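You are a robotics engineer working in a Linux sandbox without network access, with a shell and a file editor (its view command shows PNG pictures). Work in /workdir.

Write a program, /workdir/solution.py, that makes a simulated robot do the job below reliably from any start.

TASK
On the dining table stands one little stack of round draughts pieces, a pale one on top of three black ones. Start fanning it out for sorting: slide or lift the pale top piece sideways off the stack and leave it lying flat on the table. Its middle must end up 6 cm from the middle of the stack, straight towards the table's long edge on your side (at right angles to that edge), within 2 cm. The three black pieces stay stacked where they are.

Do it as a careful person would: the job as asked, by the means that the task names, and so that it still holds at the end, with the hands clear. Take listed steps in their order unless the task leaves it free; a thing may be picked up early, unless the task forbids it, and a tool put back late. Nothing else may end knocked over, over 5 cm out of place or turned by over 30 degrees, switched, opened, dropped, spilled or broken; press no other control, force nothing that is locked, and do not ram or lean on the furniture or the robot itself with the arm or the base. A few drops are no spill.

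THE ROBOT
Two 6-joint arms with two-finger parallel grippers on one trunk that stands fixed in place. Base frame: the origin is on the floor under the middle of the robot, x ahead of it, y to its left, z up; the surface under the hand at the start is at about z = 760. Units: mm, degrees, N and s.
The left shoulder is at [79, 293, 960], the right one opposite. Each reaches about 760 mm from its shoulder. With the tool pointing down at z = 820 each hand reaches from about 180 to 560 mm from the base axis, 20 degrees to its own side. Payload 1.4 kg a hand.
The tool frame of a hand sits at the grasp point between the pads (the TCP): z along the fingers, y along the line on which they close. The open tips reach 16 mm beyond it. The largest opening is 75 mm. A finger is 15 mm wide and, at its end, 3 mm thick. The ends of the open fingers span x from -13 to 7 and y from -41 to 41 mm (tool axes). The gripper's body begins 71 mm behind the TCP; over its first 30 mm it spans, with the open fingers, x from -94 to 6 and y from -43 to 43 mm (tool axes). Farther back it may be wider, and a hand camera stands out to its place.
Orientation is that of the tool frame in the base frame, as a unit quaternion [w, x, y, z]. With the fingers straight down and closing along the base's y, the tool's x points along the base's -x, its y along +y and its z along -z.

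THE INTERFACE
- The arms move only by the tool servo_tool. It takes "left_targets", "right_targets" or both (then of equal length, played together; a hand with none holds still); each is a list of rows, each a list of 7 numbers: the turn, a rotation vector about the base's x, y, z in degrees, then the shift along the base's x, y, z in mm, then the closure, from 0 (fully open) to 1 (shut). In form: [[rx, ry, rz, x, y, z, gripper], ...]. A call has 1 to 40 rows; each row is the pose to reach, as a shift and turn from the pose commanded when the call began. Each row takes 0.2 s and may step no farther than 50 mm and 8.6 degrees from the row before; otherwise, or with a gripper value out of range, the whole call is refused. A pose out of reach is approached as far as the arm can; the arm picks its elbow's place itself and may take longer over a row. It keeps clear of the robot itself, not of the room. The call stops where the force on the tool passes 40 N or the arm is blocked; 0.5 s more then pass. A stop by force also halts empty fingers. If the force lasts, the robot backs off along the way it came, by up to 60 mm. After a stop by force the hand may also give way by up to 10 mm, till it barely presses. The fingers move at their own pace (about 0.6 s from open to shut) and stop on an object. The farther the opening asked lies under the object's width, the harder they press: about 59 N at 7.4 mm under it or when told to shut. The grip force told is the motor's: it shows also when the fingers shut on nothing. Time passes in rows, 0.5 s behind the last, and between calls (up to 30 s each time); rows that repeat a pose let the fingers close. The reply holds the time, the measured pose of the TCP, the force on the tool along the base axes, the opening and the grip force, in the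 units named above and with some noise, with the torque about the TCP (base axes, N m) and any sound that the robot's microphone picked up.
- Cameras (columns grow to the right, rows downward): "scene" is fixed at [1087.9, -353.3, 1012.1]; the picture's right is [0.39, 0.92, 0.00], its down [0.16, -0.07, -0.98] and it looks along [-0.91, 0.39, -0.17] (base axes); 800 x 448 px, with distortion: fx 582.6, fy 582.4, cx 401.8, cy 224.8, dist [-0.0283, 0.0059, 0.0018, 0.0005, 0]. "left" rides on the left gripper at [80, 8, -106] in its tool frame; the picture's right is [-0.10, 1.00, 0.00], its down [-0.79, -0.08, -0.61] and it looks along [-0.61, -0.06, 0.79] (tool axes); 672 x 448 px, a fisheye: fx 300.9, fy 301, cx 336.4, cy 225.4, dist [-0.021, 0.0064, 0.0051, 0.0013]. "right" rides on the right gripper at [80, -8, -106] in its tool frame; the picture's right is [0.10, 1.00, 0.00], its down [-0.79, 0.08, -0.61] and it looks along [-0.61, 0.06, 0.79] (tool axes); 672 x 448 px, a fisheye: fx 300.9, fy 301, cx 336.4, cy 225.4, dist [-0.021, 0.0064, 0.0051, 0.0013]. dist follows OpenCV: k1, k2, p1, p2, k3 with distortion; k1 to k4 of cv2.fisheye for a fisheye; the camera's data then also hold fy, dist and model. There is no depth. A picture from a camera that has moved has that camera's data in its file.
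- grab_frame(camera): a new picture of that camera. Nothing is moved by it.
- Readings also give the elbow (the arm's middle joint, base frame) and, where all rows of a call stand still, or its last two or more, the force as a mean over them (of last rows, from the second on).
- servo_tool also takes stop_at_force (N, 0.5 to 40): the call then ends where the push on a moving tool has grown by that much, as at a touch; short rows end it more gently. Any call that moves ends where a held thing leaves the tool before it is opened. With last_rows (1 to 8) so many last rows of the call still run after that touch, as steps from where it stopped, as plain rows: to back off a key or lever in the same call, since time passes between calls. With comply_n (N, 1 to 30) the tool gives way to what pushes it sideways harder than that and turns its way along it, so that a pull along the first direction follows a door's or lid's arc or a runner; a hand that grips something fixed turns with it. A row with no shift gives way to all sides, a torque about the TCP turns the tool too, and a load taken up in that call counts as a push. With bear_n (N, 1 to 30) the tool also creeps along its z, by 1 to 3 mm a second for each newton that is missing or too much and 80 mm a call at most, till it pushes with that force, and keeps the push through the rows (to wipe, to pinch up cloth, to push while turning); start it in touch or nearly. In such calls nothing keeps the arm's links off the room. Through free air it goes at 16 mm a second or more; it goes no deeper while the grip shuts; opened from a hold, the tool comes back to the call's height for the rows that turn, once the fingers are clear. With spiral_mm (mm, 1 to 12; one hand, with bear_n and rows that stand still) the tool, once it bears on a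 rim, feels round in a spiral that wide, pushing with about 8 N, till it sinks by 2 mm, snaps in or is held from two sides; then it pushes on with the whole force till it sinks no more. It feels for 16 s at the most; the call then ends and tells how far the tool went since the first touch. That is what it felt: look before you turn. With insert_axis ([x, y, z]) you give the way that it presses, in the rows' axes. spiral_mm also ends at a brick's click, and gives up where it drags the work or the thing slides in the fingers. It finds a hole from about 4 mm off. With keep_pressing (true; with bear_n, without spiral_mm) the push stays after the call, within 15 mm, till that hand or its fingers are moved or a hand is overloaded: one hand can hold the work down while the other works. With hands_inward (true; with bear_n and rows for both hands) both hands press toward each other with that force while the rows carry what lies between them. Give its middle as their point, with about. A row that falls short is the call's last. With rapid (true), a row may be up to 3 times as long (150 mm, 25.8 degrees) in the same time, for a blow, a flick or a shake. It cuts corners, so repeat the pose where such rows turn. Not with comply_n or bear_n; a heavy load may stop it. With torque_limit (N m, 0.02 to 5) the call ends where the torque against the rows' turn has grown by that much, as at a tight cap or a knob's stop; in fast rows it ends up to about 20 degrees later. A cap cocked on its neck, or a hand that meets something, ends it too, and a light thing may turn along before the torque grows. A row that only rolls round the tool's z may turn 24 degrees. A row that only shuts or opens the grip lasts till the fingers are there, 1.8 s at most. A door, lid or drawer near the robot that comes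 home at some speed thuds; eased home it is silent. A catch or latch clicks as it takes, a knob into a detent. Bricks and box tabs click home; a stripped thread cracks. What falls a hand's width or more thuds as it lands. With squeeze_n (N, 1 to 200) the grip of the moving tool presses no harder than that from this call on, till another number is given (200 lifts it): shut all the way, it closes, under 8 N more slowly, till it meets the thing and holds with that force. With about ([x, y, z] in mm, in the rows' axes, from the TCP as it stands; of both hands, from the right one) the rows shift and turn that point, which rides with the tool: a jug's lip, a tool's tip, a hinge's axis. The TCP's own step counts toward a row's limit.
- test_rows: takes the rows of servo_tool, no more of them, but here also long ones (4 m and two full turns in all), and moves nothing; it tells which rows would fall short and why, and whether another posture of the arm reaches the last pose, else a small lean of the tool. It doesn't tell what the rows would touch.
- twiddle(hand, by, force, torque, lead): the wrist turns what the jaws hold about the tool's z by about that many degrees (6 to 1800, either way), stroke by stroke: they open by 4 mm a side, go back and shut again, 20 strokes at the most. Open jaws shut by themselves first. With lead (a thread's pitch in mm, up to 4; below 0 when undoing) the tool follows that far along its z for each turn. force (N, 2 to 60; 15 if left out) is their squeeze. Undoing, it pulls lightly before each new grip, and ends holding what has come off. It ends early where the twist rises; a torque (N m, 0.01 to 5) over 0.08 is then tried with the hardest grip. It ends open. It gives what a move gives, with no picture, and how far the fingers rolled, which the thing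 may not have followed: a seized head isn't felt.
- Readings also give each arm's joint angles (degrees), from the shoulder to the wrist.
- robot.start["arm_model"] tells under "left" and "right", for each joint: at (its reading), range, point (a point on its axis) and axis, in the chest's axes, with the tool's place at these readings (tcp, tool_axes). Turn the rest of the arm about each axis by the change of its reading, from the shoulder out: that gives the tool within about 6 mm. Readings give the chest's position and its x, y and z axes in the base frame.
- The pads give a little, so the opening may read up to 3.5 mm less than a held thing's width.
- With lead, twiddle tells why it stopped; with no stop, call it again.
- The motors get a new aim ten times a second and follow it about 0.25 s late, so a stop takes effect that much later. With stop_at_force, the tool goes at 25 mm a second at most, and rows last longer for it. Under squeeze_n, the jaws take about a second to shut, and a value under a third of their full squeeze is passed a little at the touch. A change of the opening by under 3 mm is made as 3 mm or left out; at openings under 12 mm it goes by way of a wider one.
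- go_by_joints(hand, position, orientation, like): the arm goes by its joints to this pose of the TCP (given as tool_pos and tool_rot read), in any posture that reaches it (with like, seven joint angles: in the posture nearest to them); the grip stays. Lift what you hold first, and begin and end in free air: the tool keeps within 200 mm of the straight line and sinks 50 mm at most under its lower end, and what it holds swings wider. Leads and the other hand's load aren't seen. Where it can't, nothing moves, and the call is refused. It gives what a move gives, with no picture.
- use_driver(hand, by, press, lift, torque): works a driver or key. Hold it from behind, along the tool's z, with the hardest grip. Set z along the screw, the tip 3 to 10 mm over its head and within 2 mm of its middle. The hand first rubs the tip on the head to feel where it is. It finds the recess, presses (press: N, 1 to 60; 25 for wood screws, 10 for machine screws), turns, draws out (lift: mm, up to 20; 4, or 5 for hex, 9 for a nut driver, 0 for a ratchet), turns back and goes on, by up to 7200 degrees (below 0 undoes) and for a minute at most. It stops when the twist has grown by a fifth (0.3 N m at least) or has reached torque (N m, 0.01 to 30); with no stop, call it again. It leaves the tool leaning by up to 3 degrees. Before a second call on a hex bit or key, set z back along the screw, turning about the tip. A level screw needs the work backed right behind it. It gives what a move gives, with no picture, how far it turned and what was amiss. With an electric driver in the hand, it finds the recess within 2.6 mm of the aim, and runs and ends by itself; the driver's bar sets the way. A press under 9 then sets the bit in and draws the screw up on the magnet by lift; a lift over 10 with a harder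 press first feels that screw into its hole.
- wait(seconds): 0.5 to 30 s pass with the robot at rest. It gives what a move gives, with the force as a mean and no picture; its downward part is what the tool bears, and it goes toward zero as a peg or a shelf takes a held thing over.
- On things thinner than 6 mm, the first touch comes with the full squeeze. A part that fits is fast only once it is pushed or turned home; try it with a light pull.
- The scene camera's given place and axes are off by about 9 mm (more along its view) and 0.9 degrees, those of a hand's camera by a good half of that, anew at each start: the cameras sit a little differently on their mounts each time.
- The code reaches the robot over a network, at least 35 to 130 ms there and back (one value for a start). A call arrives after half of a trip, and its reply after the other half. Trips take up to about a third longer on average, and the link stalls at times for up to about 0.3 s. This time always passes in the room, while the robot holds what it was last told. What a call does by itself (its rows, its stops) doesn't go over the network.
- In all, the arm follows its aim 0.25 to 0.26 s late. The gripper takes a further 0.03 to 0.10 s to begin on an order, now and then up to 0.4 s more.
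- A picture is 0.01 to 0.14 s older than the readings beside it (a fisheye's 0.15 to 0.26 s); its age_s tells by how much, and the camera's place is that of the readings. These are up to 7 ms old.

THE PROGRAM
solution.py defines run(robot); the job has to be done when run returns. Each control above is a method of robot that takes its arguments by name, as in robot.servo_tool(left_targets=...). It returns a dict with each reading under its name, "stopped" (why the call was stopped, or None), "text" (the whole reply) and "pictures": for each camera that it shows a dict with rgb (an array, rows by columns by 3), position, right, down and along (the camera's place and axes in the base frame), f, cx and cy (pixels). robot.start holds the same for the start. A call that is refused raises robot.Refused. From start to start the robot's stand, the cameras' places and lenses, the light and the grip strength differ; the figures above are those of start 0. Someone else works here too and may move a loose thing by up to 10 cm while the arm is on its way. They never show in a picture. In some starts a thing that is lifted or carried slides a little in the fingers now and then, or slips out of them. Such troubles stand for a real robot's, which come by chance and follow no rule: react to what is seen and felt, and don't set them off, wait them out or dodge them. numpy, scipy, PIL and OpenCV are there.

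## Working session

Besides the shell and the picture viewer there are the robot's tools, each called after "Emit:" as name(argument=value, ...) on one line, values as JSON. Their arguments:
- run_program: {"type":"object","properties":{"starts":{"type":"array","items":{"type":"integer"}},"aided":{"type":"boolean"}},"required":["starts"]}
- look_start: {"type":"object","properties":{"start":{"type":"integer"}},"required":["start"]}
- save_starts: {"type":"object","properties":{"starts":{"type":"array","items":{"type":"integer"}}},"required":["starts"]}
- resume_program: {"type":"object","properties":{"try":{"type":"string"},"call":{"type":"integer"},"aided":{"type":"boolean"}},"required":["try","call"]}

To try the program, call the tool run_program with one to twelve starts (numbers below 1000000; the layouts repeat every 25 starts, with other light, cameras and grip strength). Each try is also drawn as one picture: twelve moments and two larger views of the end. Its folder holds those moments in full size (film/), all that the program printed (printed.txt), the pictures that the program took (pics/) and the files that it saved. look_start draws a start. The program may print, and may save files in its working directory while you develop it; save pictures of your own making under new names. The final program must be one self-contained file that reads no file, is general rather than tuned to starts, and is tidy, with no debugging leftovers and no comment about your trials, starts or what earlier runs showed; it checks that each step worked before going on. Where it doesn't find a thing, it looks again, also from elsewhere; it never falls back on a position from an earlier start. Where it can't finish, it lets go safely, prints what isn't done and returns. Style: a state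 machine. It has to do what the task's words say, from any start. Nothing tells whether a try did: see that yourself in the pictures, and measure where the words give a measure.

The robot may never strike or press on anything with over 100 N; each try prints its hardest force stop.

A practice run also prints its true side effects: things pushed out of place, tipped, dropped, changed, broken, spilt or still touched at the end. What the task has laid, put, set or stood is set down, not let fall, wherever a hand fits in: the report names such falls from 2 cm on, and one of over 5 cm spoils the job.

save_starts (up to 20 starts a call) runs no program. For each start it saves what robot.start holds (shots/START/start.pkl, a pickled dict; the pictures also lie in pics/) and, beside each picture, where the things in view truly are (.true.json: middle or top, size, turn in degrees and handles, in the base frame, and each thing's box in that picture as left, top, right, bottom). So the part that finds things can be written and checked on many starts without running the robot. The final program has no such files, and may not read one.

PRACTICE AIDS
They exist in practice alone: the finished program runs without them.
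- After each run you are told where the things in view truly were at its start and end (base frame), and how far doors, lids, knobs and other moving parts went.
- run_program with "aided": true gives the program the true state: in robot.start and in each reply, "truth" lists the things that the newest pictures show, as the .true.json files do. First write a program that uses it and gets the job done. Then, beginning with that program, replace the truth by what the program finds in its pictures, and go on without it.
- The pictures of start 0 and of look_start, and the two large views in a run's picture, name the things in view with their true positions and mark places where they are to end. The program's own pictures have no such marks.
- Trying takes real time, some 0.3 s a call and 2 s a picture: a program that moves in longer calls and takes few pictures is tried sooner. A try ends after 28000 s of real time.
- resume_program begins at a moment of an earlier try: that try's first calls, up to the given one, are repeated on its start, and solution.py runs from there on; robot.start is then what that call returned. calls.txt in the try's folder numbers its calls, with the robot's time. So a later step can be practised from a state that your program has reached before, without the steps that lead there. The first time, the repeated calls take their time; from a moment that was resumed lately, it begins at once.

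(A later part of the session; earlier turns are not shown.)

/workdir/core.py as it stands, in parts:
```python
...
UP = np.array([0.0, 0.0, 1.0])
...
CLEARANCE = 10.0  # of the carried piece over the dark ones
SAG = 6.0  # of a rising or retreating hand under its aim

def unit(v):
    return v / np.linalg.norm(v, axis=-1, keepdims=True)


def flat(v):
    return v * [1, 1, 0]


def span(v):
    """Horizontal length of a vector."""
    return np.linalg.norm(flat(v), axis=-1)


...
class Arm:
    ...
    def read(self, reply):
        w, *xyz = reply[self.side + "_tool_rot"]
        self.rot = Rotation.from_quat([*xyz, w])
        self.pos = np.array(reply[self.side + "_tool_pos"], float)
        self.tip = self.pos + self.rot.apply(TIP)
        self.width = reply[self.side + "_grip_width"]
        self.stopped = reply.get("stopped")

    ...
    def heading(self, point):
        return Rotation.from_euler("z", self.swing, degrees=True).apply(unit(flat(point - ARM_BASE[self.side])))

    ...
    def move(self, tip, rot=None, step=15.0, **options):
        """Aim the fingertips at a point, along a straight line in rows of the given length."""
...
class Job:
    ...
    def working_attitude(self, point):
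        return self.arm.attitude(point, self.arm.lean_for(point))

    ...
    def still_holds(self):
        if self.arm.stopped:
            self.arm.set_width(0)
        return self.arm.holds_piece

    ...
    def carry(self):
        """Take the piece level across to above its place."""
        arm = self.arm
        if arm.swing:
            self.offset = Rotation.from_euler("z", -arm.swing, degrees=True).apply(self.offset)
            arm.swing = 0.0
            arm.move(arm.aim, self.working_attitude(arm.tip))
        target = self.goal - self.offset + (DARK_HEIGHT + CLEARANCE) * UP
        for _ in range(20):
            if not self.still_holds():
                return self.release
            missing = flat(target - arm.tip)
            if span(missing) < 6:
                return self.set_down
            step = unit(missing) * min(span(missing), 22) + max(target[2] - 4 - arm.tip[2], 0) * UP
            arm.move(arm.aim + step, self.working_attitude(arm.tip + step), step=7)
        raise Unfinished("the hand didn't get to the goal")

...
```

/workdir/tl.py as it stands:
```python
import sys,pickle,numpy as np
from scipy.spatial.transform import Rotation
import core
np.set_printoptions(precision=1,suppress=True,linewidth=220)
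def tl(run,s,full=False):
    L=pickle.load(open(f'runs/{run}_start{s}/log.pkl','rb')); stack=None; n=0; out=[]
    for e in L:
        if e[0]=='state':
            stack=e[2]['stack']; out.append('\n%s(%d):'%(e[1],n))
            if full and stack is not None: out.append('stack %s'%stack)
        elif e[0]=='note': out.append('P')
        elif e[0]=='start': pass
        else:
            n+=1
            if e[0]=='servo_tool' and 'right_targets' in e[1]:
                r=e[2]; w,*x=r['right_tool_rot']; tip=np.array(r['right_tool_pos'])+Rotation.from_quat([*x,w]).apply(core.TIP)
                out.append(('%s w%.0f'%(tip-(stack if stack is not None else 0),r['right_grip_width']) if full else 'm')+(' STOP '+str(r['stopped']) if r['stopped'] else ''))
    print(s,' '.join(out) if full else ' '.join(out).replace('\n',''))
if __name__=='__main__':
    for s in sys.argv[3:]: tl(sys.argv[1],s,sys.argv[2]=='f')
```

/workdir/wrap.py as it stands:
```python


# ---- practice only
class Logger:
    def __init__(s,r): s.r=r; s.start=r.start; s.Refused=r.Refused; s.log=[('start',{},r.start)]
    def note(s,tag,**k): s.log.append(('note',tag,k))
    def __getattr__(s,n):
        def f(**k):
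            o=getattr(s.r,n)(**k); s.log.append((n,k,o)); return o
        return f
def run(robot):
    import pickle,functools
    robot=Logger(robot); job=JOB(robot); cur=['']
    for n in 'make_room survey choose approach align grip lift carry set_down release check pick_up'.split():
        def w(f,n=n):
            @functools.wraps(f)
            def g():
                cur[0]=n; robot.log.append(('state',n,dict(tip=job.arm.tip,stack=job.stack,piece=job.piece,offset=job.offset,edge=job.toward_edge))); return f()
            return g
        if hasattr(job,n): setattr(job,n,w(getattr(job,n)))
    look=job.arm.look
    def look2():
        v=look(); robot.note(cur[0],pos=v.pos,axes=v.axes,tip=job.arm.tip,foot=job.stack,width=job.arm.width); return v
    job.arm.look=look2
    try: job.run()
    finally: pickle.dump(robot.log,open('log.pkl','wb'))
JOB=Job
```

Emit:
run_program(starts=[0,1,2,3,4,5,6,7])

```text
start 0: the program ran to its end; ended at 43 s after 35 calls; force stops 0; side effects: draught pale tipped; picture: runs/012_start0/film.png
truly, at the start (base frame, mm): pale draughts piece middle [495.0, 14.0, 791.0], turned -135.0 degrees; dining table top [453.0, -42.0, 760.0], turned -135.0 degrees; dark draughts piece middle [495.0, 14.0, 782.0], turned -135.0 degrees; lighter trigger middle [303.0, 286.0, 789.0], slid to -0.0 (shut 0.0, open 4.0); long gas lighter middle [326.0, 270.0, 772.0], turned -35.0 degrees; dark draughts piece middle [495.0, 14.0, 773.0], turned -135.0 degrees; dark draughts piece middle [495.0, 14.0, 764.0], turned -135.0 degrees; three-two domino middle [136.0, 316.0, 764.0], turned -120.0 degrees; double-one domino middle [171.0, 378.0, 764.0], turned 134.0 degrees; five-one domino middle [116.0, 353.0, 764.0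], turned -134.0 degrees; double-five domino middle [204.0, 440.0, 764.0], turned 121.0 degrees; double-blank domino middle [56.0, 286.0, 764.0], turned -11.0 degrees; two-blank domino middle [61.0, 322.0, 764.0], turned 169.0 degrees; three-one domino middle [159.0, 438.0, 764.0], turned 102.0 degrees; double-three domino middle [123.0, 411.0, 764.0], turned -85.0 degrees; six-blank domino middle [63.0, 364.0, 764.0], turned -178.0 degrees
truly, at the end (base frame, mm): 
truly, parts that move: lighter trigger slides from 0 (shut) to 4 (open) mm: -0 at the start, -0 to -0 on the way, -0 at the end
DROP at [-16.9 -14.6  38.4] 22.3
Done: the pale piece lies flat, 65 mm from the stack and 7 mm from its goal.

start 1: the program ran to its end; ended at 37 s after 31 calls; force stops 0; side effects: draught pale tipped; pale draughts piece was let fall 4 cm into its place; picture: runs/012_start1/film.png
truly, at the start (base frame, mm): pale draughts piece middle [424.0, 85.0, 791.0], turned -135.0 degrees; dining table top [382.0, 28.0, 760.0], turned -135.0 degrees; dark draughts piece middle [424.0, 85.0, 782.0], turned -135.0 degrees; dark draughts piece middle [424.0, 85.0, 773.0], turned -135.0 degrees; dark draughts piece middle [424.0, 85.0, 764.0], turned -135.0 degrees; lighter trigger middle [233.0, 357.0, 789.0], slid to -0.0 (shut 0.0, open 4.0); long gas lighter middle [256.0, 341.0, 772.0], turned -35.0 degrees; bread roll middle [661.0, -272.0, 791.0]; three-two domino middle [65.0, 387.0, 764.0], turned -120.0 degrees; double-one domino middle [100.0, 449.0, 764.0], turned 134.0 degrees; bread tray middle [742.0, -276.0, 782.0], turned -45.0 degrees; lantern wick knob middle [712.0, 108.0, 782.0], turned to 0.0 degrees (shut 0.0, open 120.0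); double-five domino middle [133.0, 510.0, 764.0], turned 121.0 degrees; bread roll middle [781.0, -237.0, 791.0]; storm lantern globe middle [770.0, 148.0, 881.0], slid to -0.0 (shut 0.0, open 40.0); three-one domino middle [88.0, 509.0, 764.0], turned 102.0 degrees
truly, at the end (base frame, mm): 
truly, parts that move: lighter trigger slides from 0 (shut) to 4 (open) mm: -0 at the start, -0 to -0 on the way, -0 at the end; lantern wick knob turns from 0 (shut) to 120 (open) degrees: 0 at the start, 0 to 0 on the way, 0 at the end; storm lantern globe slides from 0 (shut) to 40 (open) mm: -0 at the start, -0 to -0 on the way, -0 at the end
DROP at [-18.  -20.   38.3] 26.9
Done: the pale piece lies flat, 62 mm from the stack and 11 mm from its goal.

start 2: the program ran to its end; ended at 93 s after 63 calls; force stops 0; side effects: none; picture: runs/012_start2/film.png
truly, at the start (base frame, mm): pale draughts piece middle [460.0, 49.0, 791.0], turned -135.0 degrees; dining table top [417.0, -7.0, 760.0], turned -135.0 degrees; dark draughts piece middle [460.0, 49.0, 782.0], turned -135.0 degrees; lighter trigger middle [268.0, 321.0, 789.0], slid to -0.0 (shut 0.0, open 4.0); long gas lighter middle [291.0, 305.0, 772.0], turned -35.0 degrees; dark draughts piece middle [460.0, 49.0, 773.0], turned -135.0 degrees; dark draughts piece middle [460.0, 49.0, 764.0], turned -135.0 degrees; double-one domino middle [136.0, 413.0, 764.0], turned 134.0 degrees; bread roll middle [696.0, -308.0, 791.0]; double-five domino middle [168.0, 475.0, 764.0], turned 121.0 degrees; three-one domino middle [124.0, 474.0, 764.0], turned 102.0 degrees
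truly, at the end (base frame, mm): pale draughts piece middle [419.0, 10.0, 764.0], turned -88.0 degrees; dining table top [417.0, -7.0, 760.0], turned -135.0 degrees; dark draughts piece middle [460.0, 49.0, 782.0], turned -135.0 degrees; dark draughts piece middle [460.0, 49.0, 773.0], turned -135.0 degrees; dark draughts piece middle [460.0, 49.0, 764.0], turned -135.0 degrees; lighter trigger middle [268.0, 321.0, 789.0], slid to -0.0 (shut 0.0, open 4.0); long gas lighter middle [291.0, 305.0, 772.0], turned -35.0 degrees; double-five domino middle [168.0, 475.0, 764.0], turned 121.0 degrees; double-one domino middle [136.0, 413.0, 764.0], turned 134.0 degrees; pale draughts piece middle [310.0, 571.0, 776.0], turned 139.0 degrees; three-one domino middle [124.0, 474.0, 764.0], turned 102.0 degrees; two-one domino middle [154.0, 539.0, 764.0], turned 116.0 degrees; one-blank domino middle [115.0, 537.0, 764.0], turned 107.0 degrees; pale draughts piece middle [306.0, 624.0, 776.0], turned -146.0 degrees; pale draughts piece middle [359.0, 628.0, 776.0], turned 162.0 degrees; five-four domino middle [77.0, 512.0, 764.0], turned -80.0 degrees
truly, parts that move: lighter trigger slides from 0 (shut) to 4 (open) mm: -0 at the start, -0 to -0 on the way, -0 at the end; lantern wick knob turns from 0 (shut) to 120 (open) degrees: 0 at the start, 0 to 0 on the way, 0 at the end
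DROP at [-14.  -13.5  39.4] 19.5
Done: the pale piece lies flat, 58 mm from the stack and 3 mm from its goal.

start 3: the program ran to its end; ended at 66 s after 50 calls; force stops 0; side effects: draught pale tipped; picture: runs/012_start3/film.png
truly, at the start (base frame, mm): pale draughts piece middle [495.0, 14.0, 791.0], turned -135.0 degrees; dining table top [453.0, -42.0, 760.0], turned -135.0 degrees; dark draughts piece middle [495.0, 14.0, 782.0], turned -135.0 degrees; lighter trigger middle [303.0, 286.0, 789.0], slid to -0.0 (shut 0.0, open 4.0); dark draughts piece middle [495.0, 14.0, 773.0], turned -135.0 degrees; dark draughts piece middle [495.0, 14.0, 764.0], turned -135.0 degrees; long gas lighter middle [326.0, 270.0, 772.0], turned -35.0 degrees; three-two domino middle [136.0, 316.0, 764.0], turned -120.0 degrees; double-one domino middle [171.0, 378.0, 764.0], turned 134.0 degrees; double-blank domino middle [56.0, 286.0, 764.0], turned -11.0 degrees; five-one domino middle [116.0, 353.0, 764.0], turned -134.0 degrees; two-blank domino middle [61.0, 322.0, 764.0], turned 169.0 degrees; double-five domino middle [204.0, 440.0, 764.0], turned 121.0 degrees; six-blank domino middle [63.0, 364.0, 764.0], turned -178.0 degrees; double-three domino middle [123.0, 411.0, 764.0], turned -85.0 degrees; three-one domino middle [159.0, 438.0, 764.0], turned 102.0 degrees
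truly, at the end (base frame, mm): pale draughts piece middle [436.0, -32.0, 775.0], turned -1.0 degrees; dining table top [453.0, -42.0, 760.0], turned -135.0 degrees; dark draughts piece middle [495.0, 14.0, 782.0], turned -135.0 degrees; dark draughts piece middle [495.0, 14.0, 773.0], turned -135.0 degrees; dark draughts piece middle [495.0, 14.0, 764.0], turned -135.0 degrees; lighter trigger middle [303.0, 286.0, 789.0], slid to -0.0 (shut 0.0, open 4.0); long gas lighter middle [326.0, 270.0, 772.0], turned -35.0 degrees; double-five domino middle [204.0, 440.0, 764.0], turned 121.0 degrees; double-one domino middle [171.0, 378.0, 764.0], turned 134.0 degrees; three-one domino middle [159.0, 438.0, 764.0], turned 102.0 degrees; pale draughts piece middle [345.0, 536.0, 776.0], turned 139.0 degrees; two-one domino middle [189.0, 504.0, 764.0], turned 116.0 degrees; double-three domino middle [123.0, 411.0, 764.0], turned -85.0 degrees; three-two domino middle [136.0, 316.0, 764.0], turned -120.0 degrees; five-one domino middle [116.0, 353.0, 764.0], turned -134.0 degrees; one-blank domino middle [150.0, 502.0, 764.0], turned 107.0 degrees
truly, parts that move: lighter trigger slides from 0 (shut) to 4 (open) mm: -0 at the start, -0 to -0 on the way, -0 at the end
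DROP at [-19.4 -17.5  38.7] 26.1
Not done: the pale piece isn't confirmed at its place beside an intact stack (the pale piece isn't to be seen lying flat).

start 4: the program ran to its end; ended at 75 s after 61 calls; force stops 0; side effects: draught pale tipped; picture: runs/012_start4/film.png
truly, at the start (base frame, mm): pale draughts piece middle [424.0, 85.0, 791.0], turned -135.0 degrees; dining table top [382.0, 28.0, 760.0], turned -135.0 degrees; dark draughts piece middle [424.0, 85.0, 782.0], turned -135.0 degrees; lighter trigger middle [233.0, 357.0, 789.0], slid to -0.0 (shut 0.0, open 4.0); dark draughts piece middle [424.0, 85.0, 773.0], turned -135.0 degrees; long gas lighter middle [256.0, 341.0, 772.0], turned -35.0 degrees; dark draughts piece middle [424.0, 85.0, 764.0], turned -135.0 degrees; tall candle middle [594.0, 566.0, 880.0], turned -135.0 degrees; double-one domino middle [100.0, 449.0, 764.0], turned 134.0 degrees; double-five domino middle [133.0, 510.0, 764.0], turned 121.0 degrees; short candle middle [700.0, 460.0, 845.0], turned -135.0 degrees; pale draughts piece middle [274.0, 607.0, 776.0], turned 139.0 degrees; lantern wick knob middle [712.0, 108.0, 782.0], turned to 0.0 degrees (shut 0.0, open 120.0); tall brass candlestick middle [594.0, 566.0, 791.0], turned -135.0 degrees; storm lantern globe middle [770.0, 148.0, 881.0], slid to -0.0 (shut 0.0, open 40.0); short brass candlestick middle [700.0, 460.0, 791.0], turned -135.0 degrees
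truly, at the end (base frame, mm): pale draughts piece middle [394.0, 64.0, 775.0], turned -53.0 degrees; dining table top [382.0, 28.0, 760.0], turned -135.0 degrees; dark draughts piece middle [424.0, 84.0, 782.0], turned -135.0 degrees; dark draughts piece middle [424.0, 85.0, 773.0], turned -135.0 degrees; dark draughts piece middle [424.0, 85.0, 764.0], turned -135.0 degrees; lighter trigger middle [233.0, 357.0, 789.0], slid to -0.0 (shut 0.0, open 4.0); long gas lighter middle [256.0, 341.0, 772.0], turned -35.0 degrees; double-one domino middle [100.0, 449.0, 764.0], turned 134.0 degrees; double-five domino middle [133.0, 510.0, 764.0], turned 121.0 degrees; pale draughts piece middle [274.0, 607.0, 776.0], turned 139.0 degrees; three-one domino middle [88.0, 509.0, 764.0], turned 102.0 degrees; lantern wick knob middle [712.0, 108.0, 782.0], turned to 0.0 degrees (shut 0.0, open 120.0); double-three domino middle [53.0, 482.0, 764.0], turned -85.0 degrees; two-one domino middle [118.0, 574.0, 764.0], turned 116.0 degrees; pale draughts piece middle [271.0, 659.0, 776.0], turned -146.0 degrees; pale draughts piece middle [324.0, 663.0, 776.0], turned 162.0 degrees
truly, parts that move: lighter trigger slides from 0 (shut) to 4 (open) mm: -0 at the start, -0 to -0 on the way, -0 at the end; lantern wick knob turns from 0 (shut) to 120 (open) degrees: 0 at the start, 0 to 0 on the way, 0 at the end; storm lantern globe slides from 0 (shut) to 40 (open) mm: -0 at the start, -0 to -0 on the way, -0 at the end
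DROP at [-13.2 -14.   34.9] 19.2
Not done: the pale piece isn't confirmed at its place beside an intact stack (the pale piece isn't to be seen lying flat).

start 5: the program ran to its end; ended at 95 s after 63 calls; force stops 0; side effects: draught pale tipped; picture: runs/012_start5/film.png
truly, at the start (base frame, mm): pale draughts piece middle [460.0, 49.0, 791.0], turned -135.0 degrees; dining table top [417.0, -7.0, 760.0], turned -135.0 degrees; dark draughts piece middle [460.0, 49.0, 782.0], turned -135.0 degrees; dark draughts piece middle [460.0, 49.0, 773.0], turned -135.0 degrees; dark draughts piece middle [460.0, 49.0, 764.0], turned -135.0 degrees; lighter trigger middle [268.0, 321.0, 789.0], slid to -0.0 (shut 0.0, open 4.0); long gas lighter middle [291.0, 305.0, 772.0], turned -35.0 degrees; three-two domino middle [100.0, 351.0, 764.0], turned -120.0 degrees; bread roll middle [696.0, -308.0, 791.0]; double-one domino middle [136.0, 413.0, 764.0], turned 134.0 degrees; lantern wick knob middle [748.0, 72.0, 782.0], turned to 0.0 degrees (shut 0.0, open 120.0); five-one domino middle [81.0, 388.0, 764.0], turned -134.0 degrees; double-five domino middle [168.0, 475.0, 764.0], turned 121.0 degrees; storm lantern globe middle [806.0, 113.0, 881.0], slid to -0.0 (shut 0.0, open 40.0); storm lantern middle [806.0, 113.0, 924.0], turned -55.0 degrees; three-one domino middle [124.0, 474.0, 764.0], turned 102.0 degrees
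truly, at the end (base frame, mm): 
truly, parts that move: lighter trigger slides from 0 (shut) to 4 (open) mm: -0 at the start, -0 to -0 on the way, -0 at the end; lantern wick knob turns from 0 (shut) to 120 (open) degrees: 0 at the start, 0 to 0 on the way, 0 at the end; storm lantern globe slides from 0 (shut) to 40 (open) mm: -0 at the start, -0 to -0 on the way, -0 at the end
DROP at [-22.  -20.2  38.8] 29.8
Done: the pale piece lies flat, 60 mm from the stack and 1 mm from its goal.

start 6: the program ran to its end; ended at 68 s after 52 calls; force stops 0; side effects: draught pale tipped; pale draughts piece was let fall 3 cm into its place; picture: runs/012_start6/film.png
truly, at the start (base frame, mm): pale draughts piece middle [495.0, 14.0, 791.0], turned -135.0 degrees; dining table top [453.0, -42.0, 760.0], turned -135.0 degrees; dark draughts piece middle [495.0, 14.0, 782.0], turned -135.0 degrees; lighter trigger middle [303.0, 286.0, 789.0], slid to -0.0 (shut 0.0, open 4.0); dark draughts piece middle [495.0, 14.0, 773.0], turned -135.0 degrees; dark draughts piece middle [495.0, 14.0, 764.0], turned -135.0 degrees; long gas lighter middle [326.0, 270.0, 772.0], turned -35.0 degrees; three-two domino middle [136.0, 316.0, 764.0], turned -120.0 degrees; double-one domino middle [171.0, 378.0, 764.0], turned 134.0 degrees; five-one domino middle [116.0, 353.0, 764.0], turned -134.0 degrees; double-five domino middle [204.0, 440.0, 764.0], turned 121.0 degrees; three-one domino middle [159.0, 438.0, 764.0], turned 102.0 degrees; double-three domino middle [123.0, 411.0, 764.0], turned -85.0 degrees; pale draughts piece middle [345.0, 536.0, 776.0], turned 139.0 degrees; lantern wick knob middle [783.0, 37.0, 782.0], turned to 0.0 degrees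 (shut 0.0, open 120.0); two-one domino middle [189.0, 504.0, 764.0], turned 116.0 degrees
truly, at the end (base frame, mm): pale draughts piece middle [473.0, 34.0, 773.0], turned -54.0 degrees; dining table top [453.0, -42.0, 760.0], turned -135.0 degrees; dark draughts piece middle [497.0, 13.0, 782.0], turned -140.0 degrees; dark draughts piece middle [495.0, 14.0, 773.0], turned -135.0 degrees; dark draughts piece middle [495.0, 14.0, 764.0], turned -135.0 degrees; lighter trigger middle [303.0, 286.0, 789.0], slid to -0.0 (shut 0.0, open 4.0); long gas lighter middle [326.0, 270.0, 772.0], turned -35.0 degrees; double-five domino middle [204.0, 440.0, 764.0], turned 121.0 degrees; double-one domino middle [171.0, 378.0, 764.0], turned 134.0 degrees; three-one domino middle [159.0, 438.0, 764.0], turned 102.0 degrees; pale draughts piece middle [345.0, 536.0, 776.0], turned 139.0 degrees; two-one domino middle [189.0, 504.0, 764.0], turned 116.0 degrees; three-two domino middle [136.0, 316.0, 764.0], turned -120.0 degrees; double-three domino middle [123.0, 411.0, 764.0], turned -85.0 degrees; five-one domino middle [116.0, 353.0, 764.0], turned -134.0 degrees; one-blank domino middle [150.0, 502.0, 764.0], turned 107.0 degrees
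truly, parts that move: lighter trigger slides from 0 (shut) to 4 (open) mm: -0 at the start, -0 to -0 on the way, -0 at the end; lantern wick knob turns from 0 (shut) to 120 (open) degrees: 0 at the start, 0 to 0 on the way, 0 at the end
DROP at [-13.9 -13.8  37.3] 19.6
Not done: the pale piece isn't confirmed at its place beside an intact stack (the pale piece isn't to be seen lying flat).

start 7: the program ran to its end; ended at 67 s after 52 calls; force stops 0; side effects: draught pale tipped; picture: runs/012_start7/film.png
truly, at the start (base frame, mm): pale draughts piece middle [424.0, 85.0, 791.0], turned -135.0 degrees; dining table top [382.0, 28.0, 760.0], turned -135.0 degrees; dark draughts piece middle [424.0, 85.0, 782.0], turned -135.0 degrees; dark draughts piece middle [424.0, 85.0, 773.0], turned -135.0 degrees; dark draughts piece middle [424.0, 85.0, 764.0], turned -135.0 degrees; lighter trigger middle [233.0, 357.0, 789.0], slid to -0.0 (shut 0.0, open 4.0); long gas lighter middle [256.0, 341.0, 772.0], turned -35.0 degrees; double-one domino middle [100.0, 449.0, 764.0], turned 134.0 degrees; lantern wick knob middle [712.0, 108.0, 782.0], turned to 0.0 degrees (shut 0.0, open 120.0); bread roll middle [661.0, -272.0, 791.0]; double-five domino middle [133.0, 510.0, 764.0], turned 121.0 degrees; storm lantern globe middle [770.0, 148.0, 881.0], slid to -0.0 (shut 0.0, open 40.0); storm lantern middle [771.0, 148.0, 924.0], turned -55.0 degrees
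truly, at the end (base frame, mm): pale draughts piece middle [408.0, 59.0, 775.0], turned 138.0 degrees; dining table top [382.0, 28.0, 760.0], turned -135.0 degrees; dark draughts piece middle [424.0, 85.0, 782.0], turned -135.0 degrees; dark draughts piece middle [424.0, 85.0, 773.0], turned -135.0 degrees; dark draughts piece middle [424.0, 85.0, 764.0], turned -135.0 degrees; lighter trigger middle [233.0, 357.0, 789.0], slid to -0.0 (shut 0.0, open 4.0); long gas lighter middle [256.0, 341.0, 772.0], turned -35.0 degrees; double-one domino middle [100.0, 449.0, 764.0], turned 134.0 degrees; double-five domino middle [133.0, 510.0, 764.0], turned 121.0 degrees; pale draughts piece middle [275.0, 607.0, 776.0], turned 139.0 degrees; three-one domino middle [88.0, 509.0, 764.0], turned 102.0 degrees; two-one domino middle [118.0, 574.0, 764.0], turned 116.0 degrees; lantern wick knob middle [712.0, 108.0, 782.0], turned to 0.0 degrees (shut 0.0, open 120.0); pale draughts piece middle [271.0, 659.0, 776.0], turned -146.0 degrees; pale draughts piece middle [324.0, 663.0, 776.0], turned 162.0 degrees; one-blank domino middle [79.0, 573.0, 764.0], turned 107.0 degrees
truly, parts that move: lighter trigger slides from 0 (shut) to 4 (open) mm: -0 at the start, -0 to -0 on the way, -0 at the end; lantern wick knob turns from 0 (shut) to 120 (open) degrees: 0 at the start, 0 to 0 on the way, 0 at the end; storm lantern globe slides from 0 (shut) to 40 (open) mm: -0 at the start, -0 to -0 on the way, -0 at the end
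DROP at [-18.3 -18.1  36.4] 25.7
Not done: the pale piece isn't confirmed at its place beside an intact stack (the pale piece isn't to be seen lying flat).
```

View /workdir/runs/012_start5/film.png

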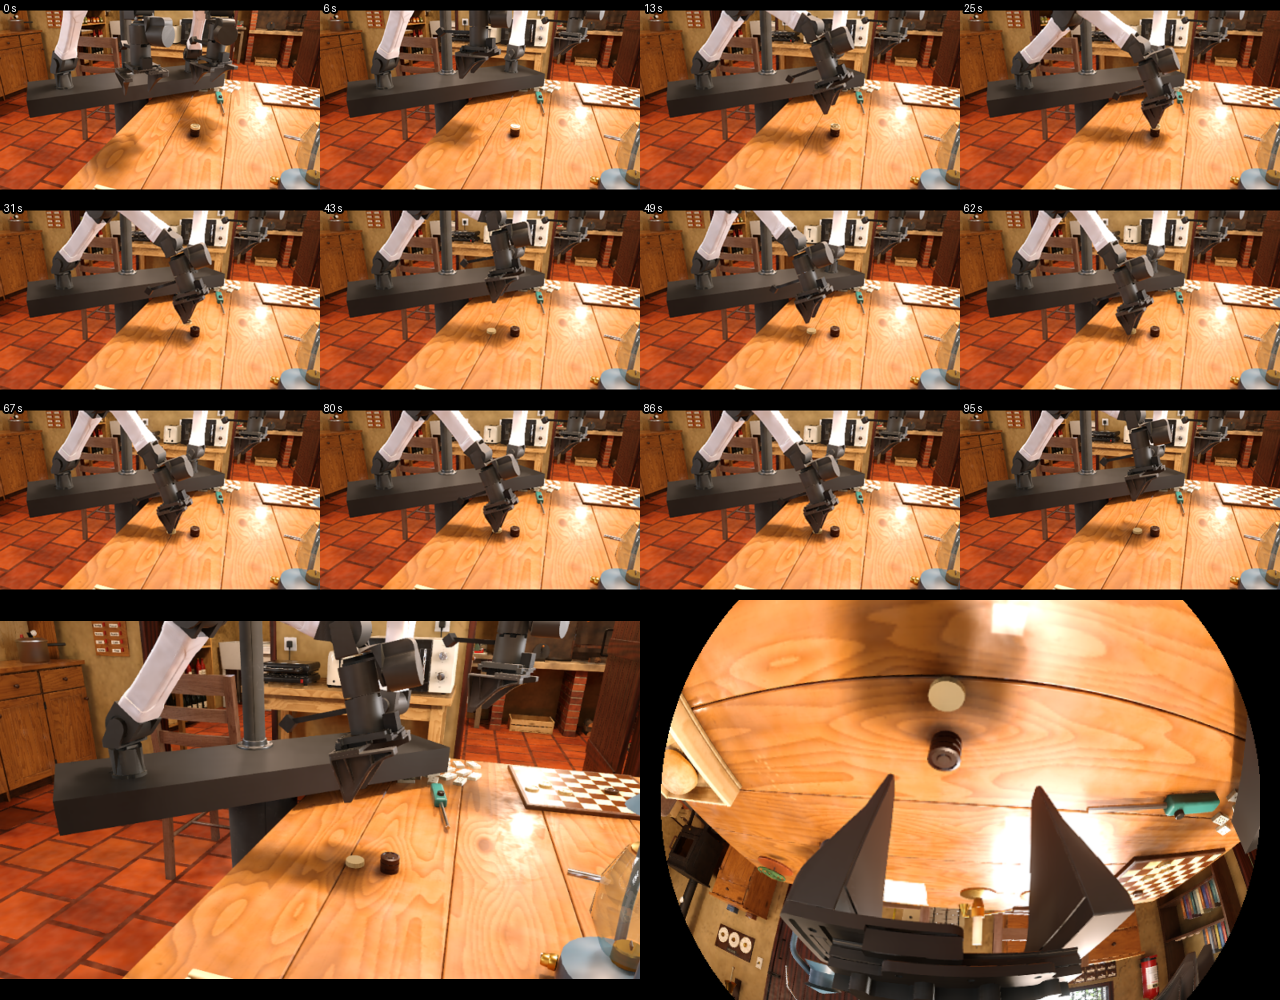

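```bash
cd /workdir && python tl.py 012 f 2 5 | cut -c1-600 | grep -v -E "make_room|survey|choose|approach"; python tl.py 012 s 0 1 3 4 6 7 | cut -c 70-200
```

```text
2 
align(11): stack [460.7  53.6 761.7] [-2.2  0.1 38.2] w75 [-3.8 -3.1 29.9] w75 [-4.4 -2.1 30.4] w75 P [-4.5 -2.  30.3] w51 P 
grip(17): stack [460.   54.7 762.7] [-3.6 -3.5 29.3] w31 [-3.6 -3.5 29.3] w31 P 
lift(20): stack [460.2  54.6 762.6] [-6.5 -6.5 33.2] w31 [-6.6 -6.3 36.3] w31 
carry(22): stack [460.2  54.6 762.6] [-17.7 -16.8  41.8] w31 [-18.7 -16.6  41.1] w42 
release(24): stack [460.2  54.6 762.6] [-18.8 -16.5  41.1] w42 [-18.8 -16.5  41.2] w50 
check(26): stack [460.2  54.6 762.6] [-22.1 -19.   50.7] w50 [-20.9 -18.9  52.9] w75 [-34.  -51.8  68.9] w75 P [-67.9 -39.9 108.1] w75 P 
pick_up(32): stack [460.2  54.6 762.6] [-87.8 -57.1  43.4] w75 P [-87.4 -57.   43.8] w51 [-83.8 -53.5  32.2] w51 [-86.8 -55.1  20.7] w51 [-85.5 -54.7  11.5] w51 [-85.7 -54.5   8.8] w51 [-86.2 -55.3   5.2] w51 [-86.5 -54.9   1.7] w51 [-86.9 -54.3   0.5] w51 [-86.6 -54.5   0.4] w51 [-86.4 -54.6   1.5] w51 
grip(44): stack [460.2  54.6 762.6] [-86.5 -54.4   1.4] w31 [-86.6 -54.4   1.4] w31 
lift(46): stack [460.2  54.6 762.6] [-89.  -58.   38.1] w31 
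carry(47): stack [460.2  54.6 762.6] [-66.8 -47.7  48.8] w31 [-45.6 -44.7  48.8] w31 
set_down(49): stack [460.2  54.6 762.6] [-45.  -42.6  13.2] w31 [-45.3 -43.6   9.8] w31 [-45.3 -44.4   6.7] w31 [-45.3 -44.7   2.4] w31 [-44.7 -44.3   0.9] w31 [-44.8 -44.2   0.7] w31 
release(55): stack [460.2  54.6 762.6] [-44.6 -43.9   1.4] w31 [-44.  -44.4   1.8] w50 
check(57): stack [460.2  54.6 762.6] [-46.2 -47.2  54.3] w50 [-46.  -47.4  54.4] w75 [-34.1 -52.7  78.4] w75 P [-66.4 -37.4 115.5] w75 P
5 
align(11): stack [461.   51.2 760. ] [-0.5  0.6 40.8] w75 [-3.7 -3.3 29.3] w75 [-4.1 -3.4 29.7] w75 P [-3.4 -3.3 31.5] w51 P 
grip(17): stack [461.5  50.2 760.7] [-4.  -2.1 30.9] w31 [-3.9 -2.1 30.9] w31 P 
lift(20): stack [461.2  50.5 760.6] [-7.3 -6.1 34.1] w31 [-7.5 -5.9 37.9] w31 
carry(22): stack [461.2  50.5 760.6] [-25.2 -23.   42.8] w31 [-25.9 -22.8  42.4] w42 
release(24): stack [461.2  50.5 760.6] [-25.9 -22.7  42.4] w42 [-25.9 -22.7  42.5] w50 
check(26): stack [461.2  50.5 760.6] [-28.5 -25.   53.2] w50 [-28.6 -24.7  54. ] w75 [-35.4 -51.2  67. ] w75 P [-67.4 -37.6 110.9] w75 P 
pick_up(32): stack [461.2  50.5 760.6] [-56.9 -66.   42.1] w75 P [-56.5 -67.6  42.3] w49 [-49.9 -62.7  33.2] w49 [-51.7 -64.4  21.3] w49 [-52.5 -64.8  17.6] w49 [-53.9 -66.   10.1] w49 [-53.1 -65.2   6.9] w49 [-51.3 -63.5   4.7] w49 [-51.  -63.6   1.2] w49 [-51.1 -63.5   1. ] w49 [-51.1 -63.6   0.7] w49 [-51.  -63.5   1.4] w49 
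grip(45): stack [461.2  50.5 760.6] [-51.1 -63.5   1.4] w29 [-51.1 -63.5   1.4] w29 
lift(47): stack [461.2  50.5 760.6] [-54.  -66.5  37.6] w29 
carry(48): stack [461.2  50.5 760.6] [-43.1 -44.6  48.8] w29 
set_down(49): stack [461.2  50.5 760.6] [-42.5 -42.6  13.2] w29 [-43.3 -43.1   9.6] w29 [-45.7 -42.9   4.6] w29 [-45.7 -42.8   1.3] w29 [-44.8 -41.7   1. ] w29 [-44.5 -41.8   0.7] w29 
release(55): stack [461.2  50.5 760.6] [-44.3 -42.1   1.3] w29 [-42.7 -44.2   1.8] w50 
check(57): stack [461.2  50.5 760.6] [-44.9 -47.8  53.4] w50 [-43.5 -46.7  56.2] w75 [-34.7 -52.2  78.7] w75 P [-66.9 -37.9 116.6] w75 P
align(11): m m m P m P m m P grip(20): m m P lift(23): m m carry(25): m m release(27): m m check(29): m m m P m P
align(11): m m P m P grip(16): m m P lift(19): m m carry(21): m m release(23): m m check(25): m m m P m P
align(11): m m m m P m P grip(18): m m P lift(21): m m carry(23): m m release(25): m m check(27): m m m P m P m P m P m P m P m P m
align(11): m m m m m m m m m m P m P m m m m m P grip(30): m m P lift(33): m carry(34): m m release(36): m m check(38): m m m P m P
align(11): m m m m m m P m P grip(20): m m P lift(23): m m carry(25): m m release(27): m m check(29): m m m P m P m P m P m P m P m
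align(11): m m m m m m m P m P grip(21): m m P lift(24): m carry(25): m m release(27): m m check(29): m m m P m P m P m P m P m P m
```

```bash
cd /workdir && python - <<'E'
s=open('core.py').read()
def rep(old,new):
    global s
    assert s.count(old)==1,(s.count(old),old)
    s=s.replace(old,new)
rep('''        for _ in range(20):
            if not self.still_holds():''','''        for _ in range(5):
            if not self.still_holds():''')
rep('''            step = unit(missing) * min(span(missing), 22) + max(target[2] - 4 - arm.tip[2], 0) * UP
            arm.move(arm.aim + step, self.working_attitude(arm.tip + step), step=7)
''','''            sag = -SAG * unit(missing) @ arm.heading(target)
            arm.move(flat(arm.aim + missing) + (target[2] + sag) * UP, self.working_attitude(target), step=7)
''')
rep("SAG = 6.0  # of a rising or retreating hand under its aim","SAG = 6.0  # of a rising or retreating hand under its aim; an advancing one rides as much over it")
open('core.py','w').write(s)
E
cat core.py wrap.py > solution.py; python -c "import solution"
```

```text
(no output)
```

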